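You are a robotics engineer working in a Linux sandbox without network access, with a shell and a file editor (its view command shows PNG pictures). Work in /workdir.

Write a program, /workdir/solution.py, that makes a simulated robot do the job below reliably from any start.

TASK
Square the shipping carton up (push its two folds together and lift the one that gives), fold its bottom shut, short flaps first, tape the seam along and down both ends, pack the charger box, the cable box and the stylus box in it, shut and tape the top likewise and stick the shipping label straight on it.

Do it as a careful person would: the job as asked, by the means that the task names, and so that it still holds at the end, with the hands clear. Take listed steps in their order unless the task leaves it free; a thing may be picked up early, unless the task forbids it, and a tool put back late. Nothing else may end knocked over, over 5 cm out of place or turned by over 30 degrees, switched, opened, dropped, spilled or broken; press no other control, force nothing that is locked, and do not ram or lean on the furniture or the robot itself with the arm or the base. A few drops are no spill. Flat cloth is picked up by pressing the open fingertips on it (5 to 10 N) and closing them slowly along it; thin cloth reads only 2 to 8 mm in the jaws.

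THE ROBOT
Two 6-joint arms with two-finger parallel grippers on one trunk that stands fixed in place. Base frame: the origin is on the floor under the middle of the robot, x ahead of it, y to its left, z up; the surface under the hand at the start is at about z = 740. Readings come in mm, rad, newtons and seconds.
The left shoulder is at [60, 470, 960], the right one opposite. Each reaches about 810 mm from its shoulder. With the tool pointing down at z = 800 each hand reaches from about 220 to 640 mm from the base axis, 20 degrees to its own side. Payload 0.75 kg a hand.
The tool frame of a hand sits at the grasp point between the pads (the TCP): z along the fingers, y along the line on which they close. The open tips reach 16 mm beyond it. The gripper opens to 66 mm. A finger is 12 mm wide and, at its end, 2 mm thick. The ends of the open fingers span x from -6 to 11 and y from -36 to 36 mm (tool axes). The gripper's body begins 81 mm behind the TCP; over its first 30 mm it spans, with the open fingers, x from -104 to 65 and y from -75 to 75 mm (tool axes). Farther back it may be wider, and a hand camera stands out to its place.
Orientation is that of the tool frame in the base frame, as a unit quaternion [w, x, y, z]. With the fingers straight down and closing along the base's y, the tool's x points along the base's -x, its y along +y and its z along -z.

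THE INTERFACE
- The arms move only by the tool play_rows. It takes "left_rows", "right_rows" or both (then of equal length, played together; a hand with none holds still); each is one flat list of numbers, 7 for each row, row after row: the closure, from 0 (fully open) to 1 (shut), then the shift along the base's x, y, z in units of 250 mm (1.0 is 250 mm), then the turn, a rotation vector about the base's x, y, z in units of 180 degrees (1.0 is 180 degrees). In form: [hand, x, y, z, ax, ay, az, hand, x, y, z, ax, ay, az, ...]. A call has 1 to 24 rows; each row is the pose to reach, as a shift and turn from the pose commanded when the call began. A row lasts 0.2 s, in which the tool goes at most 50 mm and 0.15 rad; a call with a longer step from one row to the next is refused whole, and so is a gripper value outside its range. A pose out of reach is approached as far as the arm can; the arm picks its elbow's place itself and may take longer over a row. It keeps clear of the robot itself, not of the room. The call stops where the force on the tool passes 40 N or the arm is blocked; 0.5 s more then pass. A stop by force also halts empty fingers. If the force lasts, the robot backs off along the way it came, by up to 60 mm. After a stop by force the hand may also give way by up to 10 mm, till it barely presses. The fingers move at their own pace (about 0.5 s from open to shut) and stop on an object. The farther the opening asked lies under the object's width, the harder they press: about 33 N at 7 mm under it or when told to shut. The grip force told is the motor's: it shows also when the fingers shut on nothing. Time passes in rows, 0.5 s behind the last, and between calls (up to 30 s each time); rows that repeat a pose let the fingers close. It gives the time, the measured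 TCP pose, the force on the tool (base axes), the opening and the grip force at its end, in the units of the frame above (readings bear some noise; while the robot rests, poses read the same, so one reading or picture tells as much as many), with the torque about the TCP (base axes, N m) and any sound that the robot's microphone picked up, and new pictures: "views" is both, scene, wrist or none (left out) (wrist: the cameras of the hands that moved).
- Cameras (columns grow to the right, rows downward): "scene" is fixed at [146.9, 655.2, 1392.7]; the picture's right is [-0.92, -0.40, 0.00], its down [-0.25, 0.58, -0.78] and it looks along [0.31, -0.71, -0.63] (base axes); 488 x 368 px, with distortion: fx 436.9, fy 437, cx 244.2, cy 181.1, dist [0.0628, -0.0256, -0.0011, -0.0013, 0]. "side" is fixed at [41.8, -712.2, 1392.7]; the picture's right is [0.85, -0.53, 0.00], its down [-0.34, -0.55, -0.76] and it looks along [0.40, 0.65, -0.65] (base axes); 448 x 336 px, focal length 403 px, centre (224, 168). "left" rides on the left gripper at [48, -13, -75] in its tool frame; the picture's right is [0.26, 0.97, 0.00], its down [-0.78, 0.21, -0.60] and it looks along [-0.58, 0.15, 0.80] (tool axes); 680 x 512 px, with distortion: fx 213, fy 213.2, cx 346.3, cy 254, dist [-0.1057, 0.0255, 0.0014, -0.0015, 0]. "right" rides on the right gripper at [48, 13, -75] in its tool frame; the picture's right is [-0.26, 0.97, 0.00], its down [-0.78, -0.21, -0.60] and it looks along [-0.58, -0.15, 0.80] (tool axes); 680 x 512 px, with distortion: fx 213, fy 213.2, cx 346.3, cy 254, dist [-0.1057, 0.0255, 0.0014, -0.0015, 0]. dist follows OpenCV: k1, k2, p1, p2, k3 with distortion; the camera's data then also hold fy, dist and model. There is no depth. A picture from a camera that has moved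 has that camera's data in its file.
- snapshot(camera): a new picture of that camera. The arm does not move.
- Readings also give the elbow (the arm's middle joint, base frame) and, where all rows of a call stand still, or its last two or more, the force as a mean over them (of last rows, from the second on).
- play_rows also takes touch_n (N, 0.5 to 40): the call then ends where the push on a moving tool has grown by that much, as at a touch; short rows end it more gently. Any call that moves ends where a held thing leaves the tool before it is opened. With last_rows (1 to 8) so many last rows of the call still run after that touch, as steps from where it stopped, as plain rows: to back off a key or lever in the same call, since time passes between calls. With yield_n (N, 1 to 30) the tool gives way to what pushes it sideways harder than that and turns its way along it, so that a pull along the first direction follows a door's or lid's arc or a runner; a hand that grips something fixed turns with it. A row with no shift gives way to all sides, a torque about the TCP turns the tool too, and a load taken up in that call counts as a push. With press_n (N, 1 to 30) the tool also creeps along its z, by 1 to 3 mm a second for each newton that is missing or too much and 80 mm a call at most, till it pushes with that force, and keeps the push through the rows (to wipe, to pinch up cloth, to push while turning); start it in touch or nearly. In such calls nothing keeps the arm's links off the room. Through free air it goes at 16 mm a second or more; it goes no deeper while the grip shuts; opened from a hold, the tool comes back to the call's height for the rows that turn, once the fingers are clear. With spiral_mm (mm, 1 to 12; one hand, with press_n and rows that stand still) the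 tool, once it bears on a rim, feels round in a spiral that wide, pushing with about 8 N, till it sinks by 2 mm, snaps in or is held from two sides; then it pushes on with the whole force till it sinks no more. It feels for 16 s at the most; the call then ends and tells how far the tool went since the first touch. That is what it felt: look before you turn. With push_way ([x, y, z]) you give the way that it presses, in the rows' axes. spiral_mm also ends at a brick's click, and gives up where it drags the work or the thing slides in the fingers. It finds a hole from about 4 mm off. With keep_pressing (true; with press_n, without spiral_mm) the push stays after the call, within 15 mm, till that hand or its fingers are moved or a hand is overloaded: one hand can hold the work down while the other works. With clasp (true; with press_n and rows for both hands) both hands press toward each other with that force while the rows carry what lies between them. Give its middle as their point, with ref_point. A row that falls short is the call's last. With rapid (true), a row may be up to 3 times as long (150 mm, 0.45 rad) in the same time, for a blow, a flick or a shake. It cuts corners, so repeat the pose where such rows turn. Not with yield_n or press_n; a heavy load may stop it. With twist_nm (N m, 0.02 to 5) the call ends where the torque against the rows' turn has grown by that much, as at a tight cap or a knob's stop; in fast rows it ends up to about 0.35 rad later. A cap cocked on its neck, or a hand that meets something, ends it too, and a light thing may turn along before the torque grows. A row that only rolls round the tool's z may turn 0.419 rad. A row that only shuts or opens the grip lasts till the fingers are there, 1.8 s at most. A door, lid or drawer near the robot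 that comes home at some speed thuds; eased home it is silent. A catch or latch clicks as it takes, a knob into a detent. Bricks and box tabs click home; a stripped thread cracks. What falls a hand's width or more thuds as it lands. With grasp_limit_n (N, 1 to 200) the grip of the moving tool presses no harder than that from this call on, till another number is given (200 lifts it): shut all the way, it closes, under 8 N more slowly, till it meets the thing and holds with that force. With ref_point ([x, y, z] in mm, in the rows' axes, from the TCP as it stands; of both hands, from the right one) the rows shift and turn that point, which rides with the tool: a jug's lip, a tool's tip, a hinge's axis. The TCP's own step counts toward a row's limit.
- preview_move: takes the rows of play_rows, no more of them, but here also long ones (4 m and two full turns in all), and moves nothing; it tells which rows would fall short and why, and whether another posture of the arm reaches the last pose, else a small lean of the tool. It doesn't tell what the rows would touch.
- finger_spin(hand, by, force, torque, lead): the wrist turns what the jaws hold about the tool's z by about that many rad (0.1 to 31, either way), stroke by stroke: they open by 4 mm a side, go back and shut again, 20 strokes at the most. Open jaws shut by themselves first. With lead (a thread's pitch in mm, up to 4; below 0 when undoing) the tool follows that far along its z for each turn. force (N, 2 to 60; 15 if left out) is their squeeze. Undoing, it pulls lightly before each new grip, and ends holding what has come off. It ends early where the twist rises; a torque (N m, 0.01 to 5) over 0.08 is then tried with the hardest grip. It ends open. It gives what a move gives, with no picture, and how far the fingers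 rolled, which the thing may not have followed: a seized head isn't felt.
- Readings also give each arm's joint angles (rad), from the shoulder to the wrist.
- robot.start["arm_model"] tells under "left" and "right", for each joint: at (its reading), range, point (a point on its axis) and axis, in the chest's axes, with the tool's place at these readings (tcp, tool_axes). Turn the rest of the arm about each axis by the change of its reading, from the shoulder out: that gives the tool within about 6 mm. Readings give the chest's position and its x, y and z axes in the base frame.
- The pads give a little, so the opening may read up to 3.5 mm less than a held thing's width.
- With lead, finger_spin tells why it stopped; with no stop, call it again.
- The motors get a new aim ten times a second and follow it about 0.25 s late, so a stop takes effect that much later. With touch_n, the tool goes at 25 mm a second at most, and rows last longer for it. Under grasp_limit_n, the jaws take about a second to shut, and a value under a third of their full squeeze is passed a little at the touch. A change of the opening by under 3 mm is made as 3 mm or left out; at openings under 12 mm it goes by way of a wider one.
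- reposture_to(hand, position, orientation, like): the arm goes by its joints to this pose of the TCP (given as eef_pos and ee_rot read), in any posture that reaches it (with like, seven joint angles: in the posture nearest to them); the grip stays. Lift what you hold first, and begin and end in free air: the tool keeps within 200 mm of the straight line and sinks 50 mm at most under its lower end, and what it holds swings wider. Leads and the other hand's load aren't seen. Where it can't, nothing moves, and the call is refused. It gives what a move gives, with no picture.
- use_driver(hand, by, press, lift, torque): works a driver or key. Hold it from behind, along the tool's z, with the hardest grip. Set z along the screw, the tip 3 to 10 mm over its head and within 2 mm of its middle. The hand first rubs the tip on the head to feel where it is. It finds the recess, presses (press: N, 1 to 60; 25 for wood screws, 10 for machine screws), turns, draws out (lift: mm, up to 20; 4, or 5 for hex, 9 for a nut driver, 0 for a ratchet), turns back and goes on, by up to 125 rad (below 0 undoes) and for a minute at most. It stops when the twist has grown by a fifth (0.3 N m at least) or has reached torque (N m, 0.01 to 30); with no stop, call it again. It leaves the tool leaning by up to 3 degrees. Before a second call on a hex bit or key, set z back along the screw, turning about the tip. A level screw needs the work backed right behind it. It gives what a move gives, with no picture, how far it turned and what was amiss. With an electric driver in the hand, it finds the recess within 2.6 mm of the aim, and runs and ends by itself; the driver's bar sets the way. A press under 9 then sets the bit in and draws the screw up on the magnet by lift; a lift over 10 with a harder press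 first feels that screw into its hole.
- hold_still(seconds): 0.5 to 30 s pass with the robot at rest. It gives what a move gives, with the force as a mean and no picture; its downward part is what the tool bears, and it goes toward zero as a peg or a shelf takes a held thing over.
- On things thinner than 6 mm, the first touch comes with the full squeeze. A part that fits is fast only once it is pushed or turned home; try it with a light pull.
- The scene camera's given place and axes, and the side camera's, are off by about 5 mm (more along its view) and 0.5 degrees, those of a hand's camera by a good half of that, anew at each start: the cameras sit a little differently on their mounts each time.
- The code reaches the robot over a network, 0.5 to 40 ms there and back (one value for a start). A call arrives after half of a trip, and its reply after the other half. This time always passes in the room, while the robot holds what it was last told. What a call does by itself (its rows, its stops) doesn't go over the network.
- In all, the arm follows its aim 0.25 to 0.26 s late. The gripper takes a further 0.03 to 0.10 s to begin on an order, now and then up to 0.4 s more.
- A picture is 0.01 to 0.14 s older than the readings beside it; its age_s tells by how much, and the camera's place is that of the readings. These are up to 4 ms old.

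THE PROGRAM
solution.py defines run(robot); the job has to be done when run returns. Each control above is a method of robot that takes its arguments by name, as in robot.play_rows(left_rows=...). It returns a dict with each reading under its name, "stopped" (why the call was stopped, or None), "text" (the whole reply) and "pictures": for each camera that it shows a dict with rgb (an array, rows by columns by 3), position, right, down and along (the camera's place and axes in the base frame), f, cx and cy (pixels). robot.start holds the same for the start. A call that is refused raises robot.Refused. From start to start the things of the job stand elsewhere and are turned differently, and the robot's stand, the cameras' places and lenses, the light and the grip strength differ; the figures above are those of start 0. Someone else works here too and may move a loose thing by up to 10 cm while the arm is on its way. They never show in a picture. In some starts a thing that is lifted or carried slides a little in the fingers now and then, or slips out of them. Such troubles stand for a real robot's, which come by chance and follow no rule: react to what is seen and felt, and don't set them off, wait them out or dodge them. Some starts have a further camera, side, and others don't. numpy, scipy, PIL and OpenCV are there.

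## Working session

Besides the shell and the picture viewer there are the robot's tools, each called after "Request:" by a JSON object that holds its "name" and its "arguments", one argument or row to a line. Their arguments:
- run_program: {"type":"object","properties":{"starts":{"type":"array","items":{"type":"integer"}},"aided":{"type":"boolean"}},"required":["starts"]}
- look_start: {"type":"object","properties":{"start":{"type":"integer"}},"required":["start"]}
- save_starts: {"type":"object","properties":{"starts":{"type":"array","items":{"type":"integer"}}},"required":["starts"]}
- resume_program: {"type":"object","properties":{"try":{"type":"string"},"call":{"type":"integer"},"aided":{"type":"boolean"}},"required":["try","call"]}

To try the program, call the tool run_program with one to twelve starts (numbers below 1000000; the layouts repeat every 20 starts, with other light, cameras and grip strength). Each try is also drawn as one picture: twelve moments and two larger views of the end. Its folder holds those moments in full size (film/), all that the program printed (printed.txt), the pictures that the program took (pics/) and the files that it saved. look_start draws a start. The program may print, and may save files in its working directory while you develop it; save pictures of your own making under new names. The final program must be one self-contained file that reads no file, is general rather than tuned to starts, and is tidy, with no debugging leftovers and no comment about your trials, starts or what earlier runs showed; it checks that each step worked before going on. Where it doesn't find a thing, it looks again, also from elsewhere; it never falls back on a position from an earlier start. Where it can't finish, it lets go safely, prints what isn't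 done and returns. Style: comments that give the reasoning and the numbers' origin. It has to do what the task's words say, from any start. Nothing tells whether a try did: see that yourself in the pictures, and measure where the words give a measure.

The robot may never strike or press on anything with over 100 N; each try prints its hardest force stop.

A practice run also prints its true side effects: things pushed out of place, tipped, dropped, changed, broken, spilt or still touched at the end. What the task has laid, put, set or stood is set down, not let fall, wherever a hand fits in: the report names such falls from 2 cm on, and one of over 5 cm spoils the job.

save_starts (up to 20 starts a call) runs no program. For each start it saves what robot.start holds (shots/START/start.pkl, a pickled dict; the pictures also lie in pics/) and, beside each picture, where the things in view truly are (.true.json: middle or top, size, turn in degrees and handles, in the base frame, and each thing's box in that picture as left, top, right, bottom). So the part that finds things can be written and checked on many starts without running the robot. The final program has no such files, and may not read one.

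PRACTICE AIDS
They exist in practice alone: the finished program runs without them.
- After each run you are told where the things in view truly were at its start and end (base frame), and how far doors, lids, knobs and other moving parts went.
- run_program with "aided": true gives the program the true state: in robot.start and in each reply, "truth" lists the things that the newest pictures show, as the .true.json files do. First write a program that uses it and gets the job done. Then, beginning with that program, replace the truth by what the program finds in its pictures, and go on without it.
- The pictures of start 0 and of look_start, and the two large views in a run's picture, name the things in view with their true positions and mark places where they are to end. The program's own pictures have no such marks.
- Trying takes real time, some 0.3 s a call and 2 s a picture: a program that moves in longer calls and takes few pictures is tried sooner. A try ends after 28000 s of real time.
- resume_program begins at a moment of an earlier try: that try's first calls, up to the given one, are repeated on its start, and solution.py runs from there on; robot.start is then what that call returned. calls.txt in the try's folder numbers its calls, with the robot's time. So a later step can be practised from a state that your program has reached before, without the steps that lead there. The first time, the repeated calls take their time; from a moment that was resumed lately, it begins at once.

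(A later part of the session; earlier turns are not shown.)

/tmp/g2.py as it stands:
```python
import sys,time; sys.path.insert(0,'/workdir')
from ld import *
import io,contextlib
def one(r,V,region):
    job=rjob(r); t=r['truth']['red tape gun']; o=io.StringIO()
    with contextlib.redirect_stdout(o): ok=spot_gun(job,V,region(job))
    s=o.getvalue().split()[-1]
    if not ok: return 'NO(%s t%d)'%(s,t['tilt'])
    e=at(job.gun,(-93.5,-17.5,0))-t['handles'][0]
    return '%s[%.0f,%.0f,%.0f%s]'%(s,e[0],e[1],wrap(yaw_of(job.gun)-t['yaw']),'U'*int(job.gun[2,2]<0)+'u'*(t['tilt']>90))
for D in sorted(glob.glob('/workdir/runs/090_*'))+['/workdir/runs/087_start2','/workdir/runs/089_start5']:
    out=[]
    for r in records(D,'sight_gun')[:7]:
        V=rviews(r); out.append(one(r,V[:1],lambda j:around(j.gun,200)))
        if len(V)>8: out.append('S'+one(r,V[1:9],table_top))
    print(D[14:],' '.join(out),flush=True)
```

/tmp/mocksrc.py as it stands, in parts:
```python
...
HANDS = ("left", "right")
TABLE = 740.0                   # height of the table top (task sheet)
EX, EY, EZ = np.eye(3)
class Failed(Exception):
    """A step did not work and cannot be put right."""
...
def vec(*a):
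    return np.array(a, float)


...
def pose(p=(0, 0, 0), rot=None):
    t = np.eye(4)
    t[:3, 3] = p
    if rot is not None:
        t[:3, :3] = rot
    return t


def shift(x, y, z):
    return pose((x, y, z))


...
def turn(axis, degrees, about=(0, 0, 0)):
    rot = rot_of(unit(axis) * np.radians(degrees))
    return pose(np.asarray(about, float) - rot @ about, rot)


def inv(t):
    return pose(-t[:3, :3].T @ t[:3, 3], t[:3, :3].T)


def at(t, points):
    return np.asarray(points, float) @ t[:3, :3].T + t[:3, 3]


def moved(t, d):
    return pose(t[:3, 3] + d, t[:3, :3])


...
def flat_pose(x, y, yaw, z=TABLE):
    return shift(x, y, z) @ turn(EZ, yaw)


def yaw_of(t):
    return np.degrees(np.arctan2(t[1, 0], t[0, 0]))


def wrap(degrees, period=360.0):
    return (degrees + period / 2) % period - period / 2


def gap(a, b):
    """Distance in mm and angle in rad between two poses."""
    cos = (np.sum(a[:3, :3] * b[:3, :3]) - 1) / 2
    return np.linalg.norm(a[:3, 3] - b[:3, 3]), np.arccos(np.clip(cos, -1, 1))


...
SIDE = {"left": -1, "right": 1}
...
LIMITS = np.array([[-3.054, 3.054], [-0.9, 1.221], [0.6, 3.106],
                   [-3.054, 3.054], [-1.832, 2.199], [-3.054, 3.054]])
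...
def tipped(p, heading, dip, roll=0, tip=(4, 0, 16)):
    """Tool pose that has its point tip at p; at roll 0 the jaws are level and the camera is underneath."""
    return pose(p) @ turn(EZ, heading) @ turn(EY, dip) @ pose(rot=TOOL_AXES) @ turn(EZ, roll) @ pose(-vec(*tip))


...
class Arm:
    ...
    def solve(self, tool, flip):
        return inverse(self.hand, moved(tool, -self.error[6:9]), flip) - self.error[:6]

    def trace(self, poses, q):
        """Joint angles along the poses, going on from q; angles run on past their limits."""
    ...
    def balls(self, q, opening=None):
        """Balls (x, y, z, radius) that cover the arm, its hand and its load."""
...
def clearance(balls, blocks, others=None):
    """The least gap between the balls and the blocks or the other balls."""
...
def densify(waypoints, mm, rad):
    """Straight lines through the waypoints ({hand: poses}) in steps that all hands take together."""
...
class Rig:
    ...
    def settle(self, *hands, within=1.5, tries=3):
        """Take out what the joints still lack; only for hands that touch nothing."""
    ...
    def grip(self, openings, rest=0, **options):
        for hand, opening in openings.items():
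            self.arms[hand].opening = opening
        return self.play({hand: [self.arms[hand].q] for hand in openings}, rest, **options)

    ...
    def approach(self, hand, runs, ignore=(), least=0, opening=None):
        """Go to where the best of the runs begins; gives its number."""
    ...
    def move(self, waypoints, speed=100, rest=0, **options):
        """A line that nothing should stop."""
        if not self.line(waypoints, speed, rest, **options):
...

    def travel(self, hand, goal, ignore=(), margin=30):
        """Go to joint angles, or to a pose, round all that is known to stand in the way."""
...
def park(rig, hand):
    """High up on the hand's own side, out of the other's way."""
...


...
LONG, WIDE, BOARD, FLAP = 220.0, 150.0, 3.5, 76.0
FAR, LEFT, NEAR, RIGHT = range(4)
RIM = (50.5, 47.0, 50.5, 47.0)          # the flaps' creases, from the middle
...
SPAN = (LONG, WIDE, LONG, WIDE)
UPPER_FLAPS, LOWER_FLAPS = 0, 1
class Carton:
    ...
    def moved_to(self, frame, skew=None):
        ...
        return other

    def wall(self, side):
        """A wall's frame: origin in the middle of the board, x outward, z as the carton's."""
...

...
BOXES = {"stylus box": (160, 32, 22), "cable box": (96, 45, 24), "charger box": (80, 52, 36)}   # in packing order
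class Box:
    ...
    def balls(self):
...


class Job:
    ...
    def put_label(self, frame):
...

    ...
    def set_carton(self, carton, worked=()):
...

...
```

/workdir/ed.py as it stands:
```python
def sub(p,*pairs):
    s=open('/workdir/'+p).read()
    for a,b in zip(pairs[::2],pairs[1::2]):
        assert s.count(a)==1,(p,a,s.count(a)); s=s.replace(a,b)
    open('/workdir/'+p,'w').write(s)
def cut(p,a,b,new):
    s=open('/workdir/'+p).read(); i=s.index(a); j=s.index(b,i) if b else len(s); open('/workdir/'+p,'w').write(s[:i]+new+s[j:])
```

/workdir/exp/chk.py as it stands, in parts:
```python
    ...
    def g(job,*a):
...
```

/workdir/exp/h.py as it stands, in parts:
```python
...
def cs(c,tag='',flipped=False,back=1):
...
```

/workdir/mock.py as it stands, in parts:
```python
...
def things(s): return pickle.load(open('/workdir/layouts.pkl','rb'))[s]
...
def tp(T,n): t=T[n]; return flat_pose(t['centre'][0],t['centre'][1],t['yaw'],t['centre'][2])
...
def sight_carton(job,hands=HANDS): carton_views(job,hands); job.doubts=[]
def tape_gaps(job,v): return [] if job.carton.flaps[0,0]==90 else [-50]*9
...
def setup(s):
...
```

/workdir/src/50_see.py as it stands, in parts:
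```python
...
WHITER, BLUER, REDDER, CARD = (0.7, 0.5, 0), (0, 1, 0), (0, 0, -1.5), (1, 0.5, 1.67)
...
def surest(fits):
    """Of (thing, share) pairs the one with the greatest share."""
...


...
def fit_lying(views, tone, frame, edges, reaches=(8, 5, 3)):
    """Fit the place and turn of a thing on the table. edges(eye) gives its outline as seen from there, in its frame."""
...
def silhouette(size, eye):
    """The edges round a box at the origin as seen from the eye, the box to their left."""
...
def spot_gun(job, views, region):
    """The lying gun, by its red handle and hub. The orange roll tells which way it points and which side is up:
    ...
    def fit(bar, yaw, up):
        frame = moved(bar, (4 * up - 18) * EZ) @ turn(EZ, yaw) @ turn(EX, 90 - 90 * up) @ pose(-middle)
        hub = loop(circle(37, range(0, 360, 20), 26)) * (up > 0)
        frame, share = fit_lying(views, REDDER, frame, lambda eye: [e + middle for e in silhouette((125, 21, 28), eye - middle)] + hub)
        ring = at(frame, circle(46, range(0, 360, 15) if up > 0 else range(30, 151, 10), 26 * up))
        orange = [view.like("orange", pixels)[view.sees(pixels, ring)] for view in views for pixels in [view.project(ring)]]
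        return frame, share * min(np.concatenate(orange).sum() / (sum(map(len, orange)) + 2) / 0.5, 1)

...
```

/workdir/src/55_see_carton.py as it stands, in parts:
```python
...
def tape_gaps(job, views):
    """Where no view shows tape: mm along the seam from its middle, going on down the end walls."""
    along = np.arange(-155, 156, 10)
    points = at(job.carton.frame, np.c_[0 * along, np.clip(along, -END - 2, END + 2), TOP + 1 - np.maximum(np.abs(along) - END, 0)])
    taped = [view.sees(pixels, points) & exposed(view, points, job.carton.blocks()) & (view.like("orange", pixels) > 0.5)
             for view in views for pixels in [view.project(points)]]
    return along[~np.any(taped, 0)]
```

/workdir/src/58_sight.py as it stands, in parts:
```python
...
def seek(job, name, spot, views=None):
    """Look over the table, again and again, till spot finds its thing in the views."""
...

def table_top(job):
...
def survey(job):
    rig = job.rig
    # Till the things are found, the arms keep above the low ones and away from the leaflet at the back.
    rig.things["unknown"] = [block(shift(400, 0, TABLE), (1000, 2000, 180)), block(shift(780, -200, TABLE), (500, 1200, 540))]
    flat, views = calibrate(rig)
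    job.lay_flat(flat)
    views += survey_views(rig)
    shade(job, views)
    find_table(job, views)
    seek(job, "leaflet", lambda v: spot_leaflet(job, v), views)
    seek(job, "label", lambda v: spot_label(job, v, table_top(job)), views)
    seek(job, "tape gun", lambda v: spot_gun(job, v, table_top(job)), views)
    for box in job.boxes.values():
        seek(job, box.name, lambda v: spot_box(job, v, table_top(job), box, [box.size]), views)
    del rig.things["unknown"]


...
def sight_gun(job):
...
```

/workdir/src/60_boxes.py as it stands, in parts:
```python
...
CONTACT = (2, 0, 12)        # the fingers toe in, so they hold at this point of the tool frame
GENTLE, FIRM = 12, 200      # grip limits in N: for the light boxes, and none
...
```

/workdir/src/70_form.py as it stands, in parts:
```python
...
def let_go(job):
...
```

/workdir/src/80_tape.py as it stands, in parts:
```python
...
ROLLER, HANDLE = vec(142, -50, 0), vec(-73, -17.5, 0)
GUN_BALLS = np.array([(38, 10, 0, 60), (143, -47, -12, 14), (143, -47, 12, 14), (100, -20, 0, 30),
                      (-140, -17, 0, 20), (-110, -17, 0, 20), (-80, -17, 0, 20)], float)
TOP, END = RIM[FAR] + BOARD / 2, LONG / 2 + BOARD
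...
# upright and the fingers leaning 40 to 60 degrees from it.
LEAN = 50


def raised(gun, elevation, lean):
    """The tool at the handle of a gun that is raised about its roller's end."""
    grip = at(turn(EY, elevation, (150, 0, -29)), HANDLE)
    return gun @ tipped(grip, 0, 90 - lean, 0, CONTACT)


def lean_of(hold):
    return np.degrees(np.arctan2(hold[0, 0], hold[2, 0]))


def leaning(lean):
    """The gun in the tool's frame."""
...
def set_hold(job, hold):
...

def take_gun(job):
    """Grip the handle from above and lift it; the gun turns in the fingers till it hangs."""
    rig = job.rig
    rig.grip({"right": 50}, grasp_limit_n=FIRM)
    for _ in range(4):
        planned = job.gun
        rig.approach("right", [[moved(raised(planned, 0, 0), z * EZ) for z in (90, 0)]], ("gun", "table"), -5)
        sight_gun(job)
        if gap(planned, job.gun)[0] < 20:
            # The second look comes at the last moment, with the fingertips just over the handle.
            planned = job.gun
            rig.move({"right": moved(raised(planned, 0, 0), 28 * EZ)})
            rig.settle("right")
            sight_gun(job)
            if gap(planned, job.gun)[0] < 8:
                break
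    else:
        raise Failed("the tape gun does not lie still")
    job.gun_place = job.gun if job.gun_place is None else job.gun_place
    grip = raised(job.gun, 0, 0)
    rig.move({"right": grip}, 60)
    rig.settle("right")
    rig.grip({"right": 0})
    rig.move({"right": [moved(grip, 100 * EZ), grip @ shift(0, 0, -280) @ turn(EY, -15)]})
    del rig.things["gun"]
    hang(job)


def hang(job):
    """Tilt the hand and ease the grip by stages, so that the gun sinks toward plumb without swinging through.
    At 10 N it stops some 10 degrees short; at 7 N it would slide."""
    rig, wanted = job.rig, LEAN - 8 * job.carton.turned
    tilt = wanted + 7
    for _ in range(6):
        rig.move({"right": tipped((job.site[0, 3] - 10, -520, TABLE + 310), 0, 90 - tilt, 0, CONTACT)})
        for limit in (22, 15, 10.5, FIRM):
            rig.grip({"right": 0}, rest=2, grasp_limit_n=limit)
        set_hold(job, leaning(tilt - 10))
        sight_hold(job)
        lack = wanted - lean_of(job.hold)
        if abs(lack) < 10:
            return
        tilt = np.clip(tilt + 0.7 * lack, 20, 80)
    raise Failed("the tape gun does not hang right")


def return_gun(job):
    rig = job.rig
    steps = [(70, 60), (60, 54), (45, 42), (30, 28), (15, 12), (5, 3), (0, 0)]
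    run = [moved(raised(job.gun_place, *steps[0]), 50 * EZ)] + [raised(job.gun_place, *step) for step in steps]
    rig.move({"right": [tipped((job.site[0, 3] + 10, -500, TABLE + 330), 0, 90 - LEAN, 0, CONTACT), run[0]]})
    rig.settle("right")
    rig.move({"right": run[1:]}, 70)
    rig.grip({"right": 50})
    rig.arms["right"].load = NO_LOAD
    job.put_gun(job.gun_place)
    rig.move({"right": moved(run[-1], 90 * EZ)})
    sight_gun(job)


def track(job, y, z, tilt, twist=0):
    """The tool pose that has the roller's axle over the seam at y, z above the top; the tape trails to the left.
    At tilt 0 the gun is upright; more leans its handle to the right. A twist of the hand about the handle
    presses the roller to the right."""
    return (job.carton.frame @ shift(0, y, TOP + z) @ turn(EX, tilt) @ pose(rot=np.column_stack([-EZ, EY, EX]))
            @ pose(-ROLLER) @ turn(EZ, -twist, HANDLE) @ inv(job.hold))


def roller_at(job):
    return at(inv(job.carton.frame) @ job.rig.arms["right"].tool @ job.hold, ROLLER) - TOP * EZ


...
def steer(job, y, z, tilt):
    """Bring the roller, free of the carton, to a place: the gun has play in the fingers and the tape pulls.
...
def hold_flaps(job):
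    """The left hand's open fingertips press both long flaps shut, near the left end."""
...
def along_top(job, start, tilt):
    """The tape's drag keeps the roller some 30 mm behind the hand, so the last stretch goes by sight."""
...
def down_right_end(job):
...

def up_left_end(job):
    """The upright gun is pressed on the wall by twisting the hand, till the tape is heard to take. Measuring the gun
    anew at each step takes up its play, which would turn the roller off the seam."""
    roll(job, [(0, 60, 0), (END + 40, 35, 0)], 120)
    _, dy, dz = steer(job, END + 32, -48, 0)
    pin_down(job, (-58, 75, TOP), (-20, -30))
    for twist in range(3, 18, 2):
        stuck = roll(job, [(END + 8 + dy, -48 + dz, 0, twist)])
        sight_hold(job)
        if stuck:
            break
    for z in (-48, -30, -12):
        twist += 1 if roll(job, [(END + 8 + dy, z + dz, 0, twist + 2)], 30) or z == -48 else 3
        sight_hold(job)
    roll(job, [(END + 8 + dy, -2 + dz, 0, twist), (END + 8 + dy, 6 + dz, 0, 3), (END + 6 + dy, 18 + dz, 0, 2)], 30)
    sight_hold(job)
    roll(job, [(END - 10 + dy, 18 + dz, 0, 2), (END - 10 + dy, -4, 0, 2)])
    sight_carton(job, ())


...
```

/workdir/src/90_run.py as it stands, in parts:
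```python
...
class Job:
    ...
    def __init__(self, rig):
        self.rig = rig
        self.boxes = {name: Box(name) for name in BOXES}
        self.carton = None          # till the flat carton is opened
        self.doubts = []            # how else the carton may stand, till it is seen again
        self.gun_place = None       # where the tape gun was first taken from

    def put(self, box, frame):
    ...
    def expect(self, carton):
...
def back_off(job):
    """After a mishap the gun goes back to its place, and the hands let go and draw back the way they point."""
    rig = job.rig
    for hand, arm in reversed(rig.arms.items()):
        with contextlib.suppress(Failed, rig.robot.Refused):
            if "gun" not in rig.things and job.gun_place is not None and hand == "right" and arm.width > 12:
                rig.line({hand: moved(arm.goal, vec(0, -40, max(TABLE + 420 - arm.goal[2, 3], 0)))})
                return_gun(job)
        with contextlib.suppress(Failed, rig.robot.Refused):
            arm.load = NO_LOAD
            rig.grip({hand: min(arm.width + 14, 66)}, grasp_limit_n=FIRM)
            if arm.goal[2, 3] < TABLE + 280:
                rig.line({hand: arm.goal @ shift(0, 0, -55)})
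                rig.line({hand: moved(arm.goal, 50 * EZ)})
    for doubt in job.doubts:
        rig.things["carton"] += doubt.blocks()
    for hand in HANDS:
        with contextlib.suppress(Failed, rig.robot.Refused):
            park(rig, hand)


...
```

```bash
cd /workdir && cat > /tmp/e.py <<'E'
import sys; sys.path.insert(0,'/workdir')
from ed import *
sub('src/50_see.py','''        frame, share = fit_lying(views, REDDER, frame, lambda eye: [e + middle for e in silhouette((125, 21, 28), eye - middle)] + hub)
''','''        frame, share = surest(fit_lying(views, REDDER, frame @ shift(along, 0, 0), lambda eye: hub + [
            edge + middle for edge in silhouette((125, 21, 28), eye - middle)]) for along in (0, -12, 12))
''')
E
python3 /tmp/e.py; time python3 /tmp/g2.py
```

```text
090_start10 0.73[4,-1,1] 0.75[7,-0,-0] 0.73[4,-0,1] 0.77[6,-0,0] 0.74[4,-0,1] 0.76[2,-1,1] 0.74[5,0,1]
090_start15 0.77[-8,-1,0] 0.86[-9,-1,0] NO(0.08 t176) S0.54[-4,2,-1Uu] NO(0.03 t176) SNO(0.20 t176) NO(0.20 t176) SNO(0.32 t176) NO(0.03 t176) SNO(0.29 t176) NO(0.22 t176) SNO(0.25 t176)
090_start2 0.77[-0,-1,-0] 0.80[-1,-1,-0] 0.77[-0,-1,-0] 0.77[0,-1,-0] 0.79[-1,-1,-0] NO(0.05 t156) SNO(0.06 t156) NO(0.05 t156) SNO(0.00 t156)
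090_start4 0.77[2,2,0] 0.80[2,2,0] 0.78[3,2,-0] 0.77[3,3,-0] 0.80[2,3,-0]
090_start5 0.78[-12,-7,-0] 0.88[-13,-6,-1] 0.79[-10,-7,-1] 0.78[-11,-7,-1] 0.87[-13,-7,-1] 0.79[-10,-7,-1] 0.78[-11,-7,-0]
090_start7 0.75[-3,2,0] 0.77[5,2,0] 0.74[-2,3,0] 0.77[6,2,0] 0.74[-2,3,0] 0.51[5,1,0] 0.74[-1,2,1]
087_start2 0.78[-0,-2,-0] 0.76[-2,-2,-0] 0.77[0,-1,-0] 0.77[1,-1,-0] 0.80[-2,-1,0] 0.77[0,-1,0] 0.76[0,-1,0]
089_start5 0.78[-13,-8,0] 0.86[-15,-6,-0] S0.65[-9,-6,-0] 0.78[-10,-6,-1]
real	0m27.937s
user	0m27.692s
sys	0m0.424s
```

```bash
cd /workdir && cat > /tmp/e.py <<'E'
import sys; sys.path.insert(0,'/workdir')
from ed import *
cut('src/80_tape.py','def raised(','def lean_of(','''def raised(gun, elevation, lean, roll=0, grip=HANDLE):
    """The tool at the handle of a gun that is raised about its roller's end."""
    return gun @ tipped(at(turn(EY, elevation, (150, 0, -29)), grip), 0, 90 - lean, roll, CONTACT)


''')
cut('src/80_tape.py','def take_gun(','def hang(','''def lifting_runs(gun):
    """Down to the handle and up about the roller's end, so that a gun that slips falls back to its place.
    One that lies on its back is taken with the hand turned round, which comes to the same hold once it hangs."""
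    roll = 180 * (gun[2, 2] < 0)
    gun = gun @ turn(EX, roll, HANDLE)
    return [[moved(raised(gun, elevation, lean * elevation, roll), z * EZ)
             for elevation, z in ((0, 90), (0, 28), (0, 0), (20, 0), (40, 0), (60, 0), (60, 100))] for lean in (0.4, 0.1)]


def take_gun(job):
    """Grip the handle from above and lift it; the gun turns in the fingers till it hangs."""
    rig = job.rig
    rig.grip({"right": 50}, grasp_limit_n=FIRM)
    if "gun" not in rig.things:
        seek(job, "tape gun", lambda views: spot_gun(job, views, table_top(job)))
    for _ in range(5):
        planned, runs = job.gun, lifting_runs(job.gun)
        k = rig.approach("right", runs, ("gun", "table"), -5)
        if planned[2, 2] < 0:
            break
        sight_gun(job)
        if gap(planned, job.gun)[0] < 25:
            # The second look comes at the last moment, with the fingertips just over the handle.
            rig.move({"right": lifting_runs(job.gun)[k][1]})
            rig.settle("right")
            sight_gun(job)
        if gap(planned, job.gun)[0] < 25:
            break
        # Someone else has moved it, so that is its place now.
        job.gun_place = job.gun
    else:
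        raise Failed("the tape gun does not lie still")
    run = lifting_runs(job.gun)[k]
    rig.move({"right": run[2]}, 60)
    rig.settle("right")
    rig.grip({"right": 0})
    del rig.things["gun"]
    set_hold(job, leaning(0))
    rig.move({"right": run[3:]})
    hang(job)


''')
sub('src/80_tape.py','''        rig.move({"right": tipped((job.site[0, 3] - 10, -520, TABLE + 310), 0, 90 - tilt, 0, CONTACT)})
''','''        tool = tipped((job.site[0, 3] - 10, -520, TABLE + 310), 0, 90 - tilt, 0, CONTACT)
        rig.travel("right", rig.arms["right"].solve(tool, False))
''','''    steps = [(70, 60), (60, 54), (45, 42), (30, 28), (15, 12), (5, 3), (0, 0)]
    run = [moved(raised(job.gun_place, *steps[0]), 50 * EZ)] + [raised(job.gun_place, *step) for step in steps]
''','''    grip = HANDLE + EX * (at(inv(job.hold), CONTACT) - HANDLE)
    run = [raised(job.gun_place, *step, 0, grip) for step in ((70, 60), (60, 54), (45, 42), (30, 28), (15, 12), (5, 3), (0, 0))]
    run.insert(0, moved(run[0], 50 * EZ))
''')
cut('src/80_tape.py','def track(','def roller_at(','''def track(job, y, z, tilt):
    """The tool pose that has the roller's axle over the seam at y, z above the top; the tape trails to the left.
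    At tilt 0 the gun is upright; more leans its handle to the right."""
    return (job.carton.frame @ shift(0, y, TOP + z) @ turn(EX, tilt) @ pose(rot=np.column_stack([-EZ, EY, EX]))
            @ pose(-ROLLER) @ inv(job.hold))


''')
cut('src/80_tape.py','def up_left_end(',None,'''def lay_strip(job):
    """One strip from beyond the middle to the right end and down it, while the left hand holds flaps and carton."""
    park(job.rig, "left")
    take_gun(job)
    sight_carton(job, ["left"])
    hold_flaps(job)
    roll(job, [(-END - 60, 90, 25), (OVERLAP, 45, 25)], 120)
    steer(job, OVERLAP, 30, 25)
    roll(job, [(OVERLAP, -4, 25)])
    along_top(job, OVERLAP, 25)
    down_right_end(job)
    job.carton.taped, job.carton.flaps[UPPER_FLAPS] = True, 90
    let_go(job)
    return_gun(job)


def spinning_runs(way, side, hand):
    """Runs in which a shut fingertip pushes a wall, off its middle, while the carton turns through these frames.
    The left hand can't follow its corner to the far side, so its tip slides to the wall's middle on the way."""
    walls = [Carton(frame).wall(side) for frame in way]
    inward = [yaw_of(wall @ turn(EZ, 180 * -SIDE[hand])) for wall in walls]
    inward = [wrap(a - 90 * SIDE[hand]) + 90 * SIDE[hand] for a in inward]
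    lever = np.sign(yaw_of(inv(way[0]) @ way[-1])) * (SPAN[side] / 2 - 16)
    levers = [np.interp(a, (-90, 0), (15, lever)) if hand == "left" and lever < 0 else lever for a in inward]
    tips = [at(wall, (BOARD / 2 + 2, y, RIM[side] - 18)) for wall, y in zip(walls, levers)]
    first, last = tips[0] + 16 * walls[0][:3, 0], tips[-1] + 16 * walls[-1][:3, 0]
    tips, inward = [first + 60 * EZ, first, *tips, last, last + 60 * EZ], inward[:1] * 2 + inward + inward[-1:] * 2
    ranges, dips = (((-85, -55), (-75, -45)), (32, 42)) if hand == "left" else (((80, 130), (70, 145)), (45, 55, 65))
    return [[tipped(tip, np.clip(a, *limits), dip, roll_, (2, 0, 14)) for tip, a in zip(tips, inward)]
            for limits in ranges for dip in dips for roll_ in (0, 90, -90, 180)]


def spin_by(job, angle):
    """Turn the shut carton with a fingertip of each hand, on opposite walls. The tips slide, so they can shift it only
    square to these walls; but that direction turns with it, and so its middle is steered back to the site as well."""
    rig, carton = job.rig, job.carton
    side = min(range(4), key=lambda k: abs(wrap(yaw_of(carton.wall(k)) - (170 if angle < 0 else 100))))
    yaws = np.linspace(0, angle, 10)
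    normals = np.array([(carton.wall(side) @ turn(EZ, yaw))[:3, 0] for yaw in yaws]) * np.sqrt(abs(angle) / 90)
    gain = np.linalg.solve(normals.T @ normals + np.eye(3), (job.site - carton.frame)[:3, 3] * (1, 1, 0))
    shifts = np.cumsum(normals * (normals @ gain)[:, None], 0)
    way = [moved(carton.frame @ turn(EZ, yaw), d - shifts[0]) for yaw, d in zip(yaws, shifts)]
    rig.grip({"left": 0, "right": 0})
    runs = {hand: spinning_runs(way, (side + 2 * k) % 4, hand) for k, hand in enumerate(HANDS)}
    runs = {hand: options[rig.approach(hand, options, ("carton", "flaps", "arm"))] for hand, options in runs.items()}
    rig.move({hand: run[1] for hand, run in runs.items()})
    rig.settle(*HANDS)
    job.expect(carton.moved_to(way[-1]))
    rig.move({hand: run[2:-2] for hand, run in runs.items()}, 60); cs(job.carton,'spun',job.carton.turned)
    rig.move({hand: run[-2:] for hand, run in runs.items()})


def tape(job):
    """The arm can press the roller only on the right end wall. So two strips are laid, which overlap in the middle,
    and the carton is turned round between them. This goes on till the pictures show no gap."""
    for _ in range(12):
        gaps = tape_gaps(job, sight_carton(job)); print('   gaps', gaps)
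        carton = job.carton
        if len(gaps) and gaps.min() > 0 and abs(yaw_of(inv(job.site) @ carton.frame)) < 30:
            carton.frame, carton.flaps, gaps = carton.frame @ turn(EZ, 180), np.roll(carton.flaps, 2, 1), -gaps
        # The hands reach round it clockwise only, and a few degrees back.
        lack = wrap(yaw_of(inv(carton.frame) @ job.site) + 150) - 150
        if carton.taped and abs(lack) > 7:
            spin_by(job, max(lack, -90))
        elif len(gaps):
            lay_strip(job)
        elif "gun" not in job.rig.things or np.any(np.array(gap(job.gun, job.gun_place)) > (30, 0.3)):
            take_gun(job)
            return_gun(job)
        else:
            return
    raise Failed("the tape has gaps")
''')
sub('src/80_tape.py','LEAN = 50\n','LEAN = 50\nOVERLAP = 22        # mm beyond the seam\'s middle at which a strip begins\n')
sub('src/55_see_carton.py','np.arange(-155, 156, 10)','np.arange(-165, 166, 10)')
sub('src/90_run.py','''        self.gun_place = None       # where the tape gun was first taken from
''','','''"gun" not in rig.things and job.gun_place is not None and hand == "right" and arm.width > 12''','''len(arm.load) == len(GUN_BALLS) and arm.width > 12''')
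sub('src/58_sight.py','''    for box in job.boxes.values():
        seek(job, box.name, lambda v: spot_box''','''    job.gun_place = job.gun
    for box in job.boxes.values():
        seek(job, box.name, lambda v: spot_box''')
E
python3 /tmp/e.py; cat src/60_boxes.py | sed -n 40,146p; ls runs/090_start*/state*; cat mk20; grep -n "tape\|gun" mock.py | cut -c1-200
```

```text
    for spot in sorted(spots, key=lambda s: np.linalg.norm(s[:2, 3] - near)):
        centres = at(spot, balls)
        if (min(centres[:, 0].min() - job.front, job.left_edge - centres[:, 1].max()) > width / 2 + 10
                and clearance(np.c_[centres, np.full(5, width / 2 + 18)], blocks) > 0):
            yield spot


def carry(job, hand, box, starts, ends):
    """Take the box and set it down, by the best grasp that both ends allow; False if there is none.
    If the box has moved or gets lost, it is looked for anew."""
    rig, arm = job.rig, job.rig.arms[hand]
    if not starts.keys() & ends.keys():
        return False
    way = max(starts.keys() & ends.keys(), key=lambda k: starts[k][0] + ends[k][0] - 2 * np.abs(starts[k][1] - ends[k][1]).sum())
    (_, above, seen, opening), (_, over, end, _), grasp, planned = starts[way], ends[way], grasp_on(box, *way), box.frame
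    print('   carry',hand,box.name,way,round(yaw_of(inv(planned)@seen)),'merits %.0f %.0f'%(starts[way][0],ends[way][0]),end[:2,3].round())
    park(rig, HANDS[hand == "left"])
    rig.grip({hand: 66}, grasp_limit_n=FIRM)
    rig.travel(hand, above)
    # The second look comes at the last moment, with the fingertips just over the box.
    for height in (27, 0):
        if not sight_box(job, hand, box) or np.any(np.array(gap(planned, box.frame)) > (15, 0.2)):
            return lost(job, hand, box)
        arm.opening = opening
        rig.move({hand: moved(box.frame @ inv(planned) @ seen @ grasp, height * EZ)}, 60, rest=3)
        if height:
            rig.settle(hand)
    rig.grip({hand: 0}, grasp_limit_n=GENTLE)
    del rig.things[box.name]
    arm.load = np.c_[at(inv(grasp) @ inv(box.frame), box.balls()[:, :3]), box.balls()[:, 3]]
    taken = arm.goal
    try:
        rig.move({hand: moved(taken, 70 * EZ)})
        rig.travel(hand, over)
        rig.move({hand: moved(end @ grasp, 25 * EZ)})
        rig.settle(hand)
    except Failed:
        if arm.width > 12:
            rig.travel(hand, above)
            end, over = taken @ inv(grasp), above
    if arm.width < 12:
        job.put(box, box.frame)
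        return lost(job, hand, box)
    rig.line({hand: end @ grasp}, 50)
    rig.grip({hand: box.size[1] + 7}, grasp_limit_n=FIRM)
    arm.load = NO_LOAD
    job.put(box, flat_pose(*end[:2, 3], yaw_of(end), end[2, 3]))
    rig.move({hand: arm.true(over)})
    if job.carton and np.all(np.abs(at(inv(job.carton.frame), end[:3, 3])) < (WIDE / 2, LONG / 2, TOP)):
        find_box(job, box)
    return True


def lost(job, hand, box):
    arm = job.rig.arms[hand]
    arm.load = NO_LOAD
    job.rig.grip({hand: 66}, grasp_limit_n=FIRM)
    job.rig.move({hand: moved(arm.goal, max(TABLE + 85 - arm.goal[2, 3], 0) * EZ)})
    find_box(job, box)
    return True


def put_aside(job, hand, box, keep_out, near, suits):
    """Carry the box to a free spot near a point that suits what comes next; False if that cannot be done."""
    starts = pickups(job, hand, box)
    spots = itertools.islice(free_spots(job, box, keep_out, near), 250 if starts else 0)
    return any(carry(job, hand, box, starts, holds_at(job, hand, box, [spot, spot @ turn(EZ, 180)])) for spot in spots if suits(spot))


def clear_away(job, keep_out):
    """Move the boxes that lie in the zones of the work to the left part of the table; the right hand brings to the
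    middle those that the left one does not reach. Later the carton would bar the way to them."""
    for _ in range(12):
        in_way = [box for box in job.boxes.values() if clearance(box.balls(), keep_out) < 0 or not pickups(job, "left", box)]
        in_way.sort(key=lambda box: -box.frame[1, 3])
        if not (any(put_aside(job, "left", box, keep_out, vec(job.front + 120, 260), lambda spot: True) for box in in_way)
                or any(put_aside(job, "right", box, [], vec(job.front + 80, 0), lambda spot: holds_at(job, "left", box, [spot]))
                       for box in in_way if not pickups(job, "left", box))):
            return


def packed_frames(job, box):
    """Where a box is let go. The stylus and cable boxes lie side by side and the charger box across both, which
    leaves the short flaps room to swing. Off the middle the hand leans, to keep its body between the flaps."""
    floor = job.carton.frame @ shift(0, 0, -RIM[LEFT] + 4 + box.size[2] / 2)
    if box.name == "charger box":
        return [floor @ shift(0, 0, job.boxes["cable box"].size[2]) @ turn(EZ, yaw) for yaw in (0, 180)]
    side = -1 if box.name == "stylus box" else 1
    return [floor @ shift(26 * side, 0, box.size[1] / 2 * np.sin(np.radians(lean)))
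            @ turn(EY, -side * lean) @ turn(EZ, yaw) for lean in (8, 13) for yaw in (90, -90)]


def pack(job):
    """Only the right hand reaches into the carton; the left one brings it the boxes that lie too far."""
    for box in job.boxes.values():
        for _ in range(8):
            if box.packed:
                break
            sight_carton(job, ["right"])
            inside = holds_at(job, "right", box, packed_frames(job, box), 200)
            if not (carry(job, "right", box, pickups(job, "right", box), inside) or any(
                    put_aside(job, hand, box, [], vec(job.front + 80, 0),
                              lambda spot: holds_at(job, "right", box, [spot]).keys() & inside.keys()) for hand in HANDS)):
                raise Failed("no hand can bring the %s" % box.name)
        else:
            raise Failed("the %s is not packed" % box.name)
    sight_carton(job)
runs/090_start10/state_176.pkl
runs/090_start10/state_192.pkl
runs/090_start10/state_286.pkl
runs/090_start10/state_69.pkl
runs/090_start15/state_166.pkl
runs/090_start15/state_185.pkl
runs/090_start15/state_276.pkl
runs/090_start15/state_65.pkl
runs/090_start2/state_176.pkl
runs/090_start2/state_194.pkl
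runs/090_start2/state_294.pkl
runs/090_start2/state_63.pkl
runs/090_start4/state_165.pkl
runs/090_start4/state_185.pkl
runs/090_start4/state_282.pkl
runs/090_start4/state_420.pkl
runs/090_start4/state_470.pkl
runs/090_start4/state_487.pkl
runs/090_start4/state_632.pkl
runs/090_start4/state_708.pkl
runs/090_start4/state_73.pkl
runs/090_start5/state_150.pkl
runs/090_start5/state_166.pkl
runs/090_start5/state_259.pkl
runs/090_start5/state_68.pkl
runs/090_start7/state_182.pkl
runs/090_start7/state_204.pkl
runs/090_start7/state_283.pkl
runs/090_start7/state_63.pkl
#!/bin/bash
cd /workdir; export OMP_NUM_THREADS=1 OPENBLAS_NUM_THREADS=1
python3 mock.py 0 1 2 3 4 5 6 7 8 9 > /tmp/m1.txt 2>&1 & sleep 1; python3 mock.py 10 11 12 13 14 15 16 17 18 19 > /tmp/m2.txt 2>&1; wait; cat /tmp/m1.txt /tmp/m2.txt | cut -c1-250
15:        r=self.room(h,a.q,('carton','flaps','worked flaps','table','gun','label','feeder',*BOXES))
23:st=cs=watch_gun=watch_label=look_round=look=record=sight_gun=sight_held_label=nop
30:def tape_gaps(job,v): return [] if job.carton.flaps[0,0]==90 else [-50]*9
41:    job.put_gun(tp(T,'red tape gun')@shift(0,2,0)); job.put_label(tp(T,'shipping label')@turn(EZ,90))
```

```bash
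cd /workdir && cat > /tmp/e.py <<'E'
import sys; sys.path.insert(0,'/workdir')
from ed import *
sub('src/80_tape.py','''    inward = [yaw_of(wall @ turn(EZ, 180 * -SIDE[hand])) for wall in walls]
    inward = [wrap(a - 90 * SIDE[hand]) + 90 * SIDE[hand] for a in inward]
''','''    inward = [wrap(yaw_of(wall) + 90 * SIDE[hand]) + 90 * SIDE[hand] for wall in walls]
''','''    side = min(range(4), key=lambda k: abs(wrap(yaw_of(carton.wall(k)) - (170 if angle < 0 else 100))))
''','''    facing = [yaw_of(carton.wall(side)) % 360 for side in range(4)]
    side = np.argmin(np.abs(np.subtract(facing, 165 if angle < 0 else 100)))
    # The left hand's wall may come to face left, but not away from the robot.
    angle = max(angle, 95 - facing[side]) if angle < 0 else angle
''','spin_by(job, max(lack, -90))','spin_by(job, lack)')
E
python3 /tmp/e.py; cat mock.py
```

```text
"offline kinematic dry run: python3 mock.py [layouts]"
import glob,pickle,json,sys,time,io,contextlib,traceback
src=''.join(open(f).read() for f in sorted(glob.glob('/workdir/src/*.py')))
src=src.replace('if before > 360:','if True:').replace('if 4 < before - apart() < 10:','if True:').replace('arm.width < 12','False')
open('/tmp/mocksrc.py','w').write(src); exec(compile(src,'/tmp/mocksrc.py','exec'))
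np.set_printoptions(precision=1,suppress=True,linewidth=200)
def things(s): return pickle.load(open('/workdir/layouts.pkl','rb'))[s]
class Bot:
    n=0
    def hold_still(s,**k): pass
def send(self,commands,rest=0,**o):
    self.robot.n+=1
    for h in commands:
        a=self.arms[h]; a.joints=a.q; a.reading=forward(h,a.q); a.width=a.opening
        r=self.room(h,a.q,('carton','flaps','worked flaps','table','gun','label','feeder',*BOXES))
        if r<WORST[0]: B=a.balls(a.q)[:-2]; WORST[:]=r,h,['%s:%d'%(f.name,f.lineno) for f in traceback.extract_stack() if f.name[0]!='<'][:-4][-3:]+[n for n,b in self.things.items() if b and abs(clearance(B,b)-r)<.01]
    self.reply={'stopped':None,'heard':'rip snap'}; return True
def reposture(self,h,q):
    a=self.arms[h]; a.joints=a.q=q; a.reading=forward(h,q); return True
Rig.send=send; Rig.reposture=reposture; Rig.settle=lambda *a,**k:None
WORST=[99]
nop=lambda *a,**k:None
st=cs=watch_gun=watch_label=look_round=look=record=sight_gun=sight_held_label=nop
def tp(T,n): t=T[n]; return flat_pose(t['centre'][0],t['centre'][1],t['yaw'],t['centre'][2])
def sight_box(*a): return True
def find_box(job,box): job.put_inside(box)
shade=nop
def sight_flat(job): park(job.rig,'left'); gaze(job.rig,'right',job.flat[:3,3],(0,20),(80,),330,(0,180))
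def sight_carton(job,hands=HANDS): carton_views(job,hands); job.doubts=[]
def tape_gaps(job,v): return [] if job.carton.flaps[0,0]==90 else [-50]*9
def sight_hold(job):
    l=LEAN-8*job.carton.turned+DL; set_hold(job,inv(raised(np.eye(4),90,l))@turn(EY,90,(150,0,-29)))
def sight_label(job,move=True):
    if move: gaze(job.rig,'left',job.label[:3,3],(-20,-50),(65,),170,(0,180,90,-90))
DL=0
EDGES=[(249,444),(189,348),(198,396),(288,390),(198,396),(243,387),(291,300),(198,300),(186,393),(177,342),(249,348),(174,396),(243,339),(200,350),(192,495),(177,345),(294,300),(294,291),(291,396),(189,393)]
def setup(s):
    T=things(s); R=Bot(); R.start=pickle.load(open(f'/workdir/shots/{s}/start.pkl','rb')); g=Rig(R); job=Job(g)
    F=tp(T,'shipping carton')@turn(EZ,90)@shift(0,-74,0); F[2,3]=TABLE; job.lay_flat(F)
    for b in job.boxes.values(): job.put(b,tp(T,b.name))
    job.put_gun(tp(T,'red tape gun')@shift(0,2,0)); job.put_label(tp(T,'shipping label')@turn(EZ,90))
    F=tp(T,'leaflet'); F[2,3]=TABLE; job.put_leaflet(F)
    job.front,job.left_edge=EDGES[s]
    for h in HANDS: park(g,h)
    return job
if __name__=='__main__':
  for s in map(int,sys.argv[1:]) if sys.argv[1:] else range(20):
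    out=io.StringIO(); t=time.time(); msg='ok'; name='setup'; W=[]
    with contextlib.redirect_stdout(out):
        try:
            job=setup(s)
            for name,f in STEPS[1:]:
                WORST[:]=[99]; print('==',name); f(job)
                if WORST[0]<8: W.append('%s %.0f %s %s'%(name,*WORST))
        except Exception as e: msg='%s: %r in %s'%(name,e,[f.name for f in traceback.extract_tb(e.__traceback__)][1:]); traceback.print_exc(file=sys.stdout)
    open('/tmp/mock%d.txt'%s,'w').write(out.getvalue())
    print(s,'%.0fs'%(time.time()-t),msg,W,flush=True)
```

```bash
cd /workdir && cat > /tmp/e.py <<'E'
import sys; sys.path.insert(0,'/workdir')
from ed import *
sub('mock.py','''def tape_gaps(job,v): return [] if job.carton.flaps[0,0]==90 else [-50]*9
''','''def tape_gaps(job,v):
    if not job.carton.taped: job.m=0
    if job.m==1: job.m=2; return vec(50,60)
    return vec(*([-50,60],0,[-50,-60],[])[job.m])
_ls=lay_strip
def lay_strip(job): _ls(job); job.m+=1
''','''job.put_label(tp(T,'shipping label')''','''job.gun_place=job.gun; job.put_label(tp(T,'shipping label')''')
E
python3 /tmp/e.py; ./mk20; grep -A22 "== taping the bottom" /tmp/mock6.txt
```

```text
0 11s taping the top: Failed('the left hand has no room') in ['tape', 'spin_by', 'approach'] ["standing it up 8 right ['stand_up:1688', 'robot']", "taping the bottom -9 right ['lay_strip:35', 'lay_strip:2135', 'roll:2074']"]
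1 10s taping the top: Failed('the left hand has no room') in ['tape', 'spin_by', 'approach'] ["standing it up 8 right ['stand_up:1688', 'robot']", "taping the bottom -9 right ['lay_strip:35', 'lay_strip:2135', 'roll:2074']", "packing 7 right ['pack:1
2 17s taping the top: Failed('the left hand has no room') in ['tape', 'spin_by', 'approach'] ["standing it up 8 right ['stand_up:1688', 'robot']", "taping the bottom -9 right ['lay_strip:35', 'lay_strip:2135', 'roll:2074']"]
3 13s taping the top: Failed('the left hand has no room') in ['tape', 'spin_by', 'approach'] ["taping the bottom -9 right ['lay_strip:35', 'lay_strip:2135', 'roll:2074']"]
4 15s taping the top: Failed('the left hand has no room') in ['tape', 'spin_by', 'approach'] ["standing it up 8 right ['stand_up:1688', 'robot']", "taping the bottom -9 right ['lay_strip:35', 'lay_strip:2135', 'roll:2074']"]
5 12s taping the top: Failed('the left hand has no room') in ['tape', 'spin_by', 'approach'] ["taping the bottom -9 right ['lay_strip:35', 'lay_strip:2135', 'roll:2074']"]
6 15s taping the top: Failed('the left hand has no room') in ['tape', 'spin_by', 'approach'] ["taping the bottom -9 right ['lay_strip:35', 'lay_strip:2135', 'roll:2074']"]
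7 17s taping the top: Failed('the left hand has no room') in ['tape', 'spin_by', 'approach'] ["standing it up 8 right ['stand_up:1688', 'robot']", "taping the bottom -9 right ['lay_strip:35', 'lay_strip:2135', 'roll:2074']"]
8 15s taping the top: Failed('the left hand has no room') in ['tape', 'spin_by', 'approach'] ["standing it up 8 right ['stand_up:1688', 'robot']", "taping the bottom -9 right ['lay_strip:35', 'lay_strip:2135', 'roll:2074']", "packing -2 left ['pack:1
9 20s taping the top: Failed('the left hand has no room') in ['tape', 'spin_by', 'approach'] ["standing it up 8 right ['stand_up:1688', 'robot']", "taping the bottom -9 right ['lay_strip:35', 'lay_strip:2135', 'roll:2074']", "packing 7 right ['pack:1
10 14s taping the top: Failed('the left hand has no room') in ['tape', 'spin_by', 'approach'] ["taping the bottom -9 right ['lay_strip:35', 'lay_strip:2135', 'roll:2074']"]
11 12s taping the top: Failed('the right hand has no room') in ['tape', 'spin_by', 'approach'] ["standing it up 8 right ['stand_up:1688', 'robot']", "taping the bottom -9 right ['lay_strip:35', 'lay_strip:2135', 'roll:2074']"]
12 14s taping the top: Failed('the left hand has no room') in ['tape', 'spin_by', 'approach'] ["taping the bottom -9 right ['lay_strip:35', 'lay_strip:2135', 'roll:2074']"]
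13 14s taping the top: Failed('the left hand has no room') in ['tape', 'spin_by', 'approach'] ["standing it up 8 right ['stand_up:1688', 'robot']", "taping the bottom -9 right ['lay_strip:35', 'lay_strip:2135', 'roll:2074']"]
14 12s taping the top: Failed('the left hand has no room') in ['tape', 'spin_by', 'approach'] ["taping the bottom -9 right ['lay_strip:35', 'lay_strip:2135', 'roll:2074']"]
15 15s taping the top: Failed('the left hand has no room') in ['tape', 'spin_by', 'approach'] ["squaring the carton 1 left ['clear_away:1485', 'put_aside:1476', 'carry:1434', 'robot']", "standing it up 8 right ['stand_up:1688', 'robot']", "taping the
16 14s ok ["taping the bottom -9 right ['lay_strip:35', 'lay_strip:2135', 'roll:2074']", "taping the top -9 right ['lay_strip:35', 'lay_strip:2135', 'roll:2074']"]
17 16s ok ["standing it up 6 right ['stand_up:1687', 'robot']", "taping the bottom -9 right ['lay_strip:35', 'lay_strip:2135', 'roll:2074']", "taping the top -9 right ['lay_strip:35', 'lay_strip:2135', 'roll:2074']"]
18 11s taping the top: Failed('the left hand has no room') in ['tape', 'spin_by', 'approach'] ["taping the bottom -9 right ['lay_strip:35', 'lay_strip:2135', 'roll:2074']"]
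19 14s taping the top: Failed('the left hand has no room') in ['tape', 'spin_by', 'approach'] ["standing it up 8 right ['stand_up:1688', 'robot']", "taping the bottom -9 right ['lay_strip:35', 'lay_strip:2135', 'roll:2074']", "packing 7 right ['pack:
== taping the bottom
   gaps [-50.  60.]
   approach right 0 of 2 gap 146 [-0.6  0.4  1.6  0.   1.1 -0.8]
   approach left 0 of 4 gap 157 [ 1.   0.7  0.9  0.5  0.8 -0.6]
   gaps [50. 60.]
   approach left 4 of 16 gap 83 [ 1.3  0.6  1.3 -0.5  0.5  0.6]
   approach right 5 of 24 gap 98 [ 0.2  0.7  0.9  0.5  1.8 -0.5]
   gaps [-50. -60.]
   approach left 13 of 16 gap 69 [ 1.4  0.7  1.1 -0.7  0.8 -0.6]
   approach right 10 of 24 gap 107 [0.3 0.8 0.7 0.4 1.8 2.8]
   gaps [-50. -60.]
   approach right 0 of 2 gap 146 [-0.6  0.4  1.6  0.   1.1 -0.8]
   approach left 0 of 4 gap 157 [ 1.   0.7  0.9  0.5  0.8 -0.6]
   gaps []
== turning it over
   approach left 8 of 18 gap 102 [ 1.3  0.7  1.  -0.5  0.8  0.7]
   approach right 1 of 3 gap 26 [-0.2  0.5  2.2  1.   1.2 -2.7]
   approach left 6 of 18 gap 109 [ 1.   0.8  1.  -0.5  0.5  0.6]
   approach right 3 of 8 gap 22 [ 1.4  0.3  2.3 -1.5  1.3  1. ]
== opening the top
   approach left 7 of 16 gap 15 [1.1 0.8 0.8 0.3 0.9 2.6]
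   approach right 4 of 6 gap 8 [ 0.7  0.6  1.1 -0.   1.5  0.5]
== packing
```

```bash
cd /workdir && cat >> mock.py <<'E'
def why(g,hand,run,ignore=()):
    a=g.arms[hand]; P=[run[0]]+densify({hand:run},25,.15)[hand]; out=[]
    for flip in (False,True):
        path=a.trace(P,a.solve(P[0],flip)); S=np.minimum(path-LIMITS[:,0],LIMITS[:,1]-path); i,j=np.unravel_index(S.argmin(),S.shape)
        G={n:[clearance(a.balls(q)[:-2],b) for q in path] for n,b in g.things.items() if b and n not in ignore}; n=min(G,key=lambda n:min(G[n]))
        out.append((min(S.min()*100,min(G[n])),'j%d %.2f@%d w%.2f %s %.0f@%d/%d'%(j,S.min(),i,np.abs(path[:,4]).min(),n,min(G[n]),np.argmin(G[n]),len(path))))
    return max(out)
E
cat > /tmp/s1.py <<'E'
import sys; sys.path.insert(0,'/workdir')
from mock import *
import mock
for s in (0,6,11):
    job=setup(s); g=job.rig; job.site=flat_pose(max(385,job.front+110),-212,10)
    for b in BOXES: g.things.pop(b)
    for side,y0 in ((NEAR,10),(RIGHT,-80)):
        c=Carton(flat_pose(*job.site[:2,3],y0,TABLE+TOP)); c.flaps[:]=90; job.set_carton(c)
        way=[c.frame@turn(EZ,a) for a in np.linspace(0,-90,10)]
        for k,h in enumerate(HANDS):
            g.arms[h].opening=0
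            W=[why(g,h,r,('carton','flaps'))+(i,) for i,r in enumerate(spinning_runs(way,(side+2*k)%4,h))]
            print(s,side,h,[w[1:] for w in sorted(W)[::-1][:3]])
E
python3 /tmp/s1.py
```

```text
0 2 left [('j5 0.19@3 w0.20 robot 16@3/20', 6), ('j1 0.37@15 w0.20 robot 14@3/20', 4), ('j5 0.30@16 w0.19 robot 7@3/20', 5)]
0 2 right [('j1 0.53@3 w0.74 robot 79@16/21', 8), ('j1 0.52@3 w0.74 robot 80@16/21', 11), ('j1 0.52@3 w0.75 table 82@4/21', 9)]
0 3 left [('j5 0.23@8 w0.08 robot -4@3/20', 6), ('j5 0.07@16 w0.08 robot -5@3/20', 13), ('j5 0.00@16 w0.08 robot -5@3/20', 5)]
0 3 right [('j1 0.39@3 w0.81 table 79@13/21', 8), ('j1 0.38@3 w0.81 table 79@7/21', 11), ('j1 0.38@3 w0.82 table 79@3/21', 9)]
6 2 left [('j1 0.34@15 w0.22 robot 29@3/20', 4), ('j5 0.27@3 w0.21 robot 30@3/20', 6), ('j1 0.35@15 w0.09 robot 23@3/20', 0)]
6 2 right [('j1 0.48@3 w0.76 table 83@4/21', 8), ('j1 0.47@3 w0.76 table 83@11/21', 11), ('j1 0.47@3 w0.77 table 82@4/21', 9)]
6 3 left [('j5 0.33@7 w0.11 robot 4@3/20', 6), ('j1 0.36@4 w0.12 robot 2@3/20', 4), ('j5 0.05@16 w0.11 robot -3@3/20', 5)]
6 3 right [('j2 0.29@0 w0.83 table 79@3/21', 10), ('j2 0.28@0 w0.84 table 79@7/21', 8), ('j2 0.27@0 w0.84 table 79@4/21', 11)]
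11 2 left [('j5 0.19@3 w0.20 robot 16@3/20', 6), ('j1 0.37@15 w0.20 robot 14@3/20', 4), ('j5 0.30@16 w0.19 robot 7@3/20', 5)]
11 2 right [('j3 0.30@0 w0.74 leaflet -2@3/21', 8), ('j4 0.23@0 w0.74 leaflet -3@3/22', 20), ('j5 0.20@20 w0.74 leaflet -5@3/21', 10)]
11 3 left [('j5 0.23@8 w0.08 robot -4@3/20', 6), ('j5 0.07@16 w0.08 robot -5@3/20', 13), ('j5 0.00@16 w0.08 robot -5@3/20', 5)]
11 3 right [('j4 0.11@0 w0.81 leaflet -24@3/22', 20), ('j4 0.12@0 w0.81 leaflet -26@0/22', 22), ('j5 0.29@20 w0.81 leaflet -27@3/21', 10)]
```

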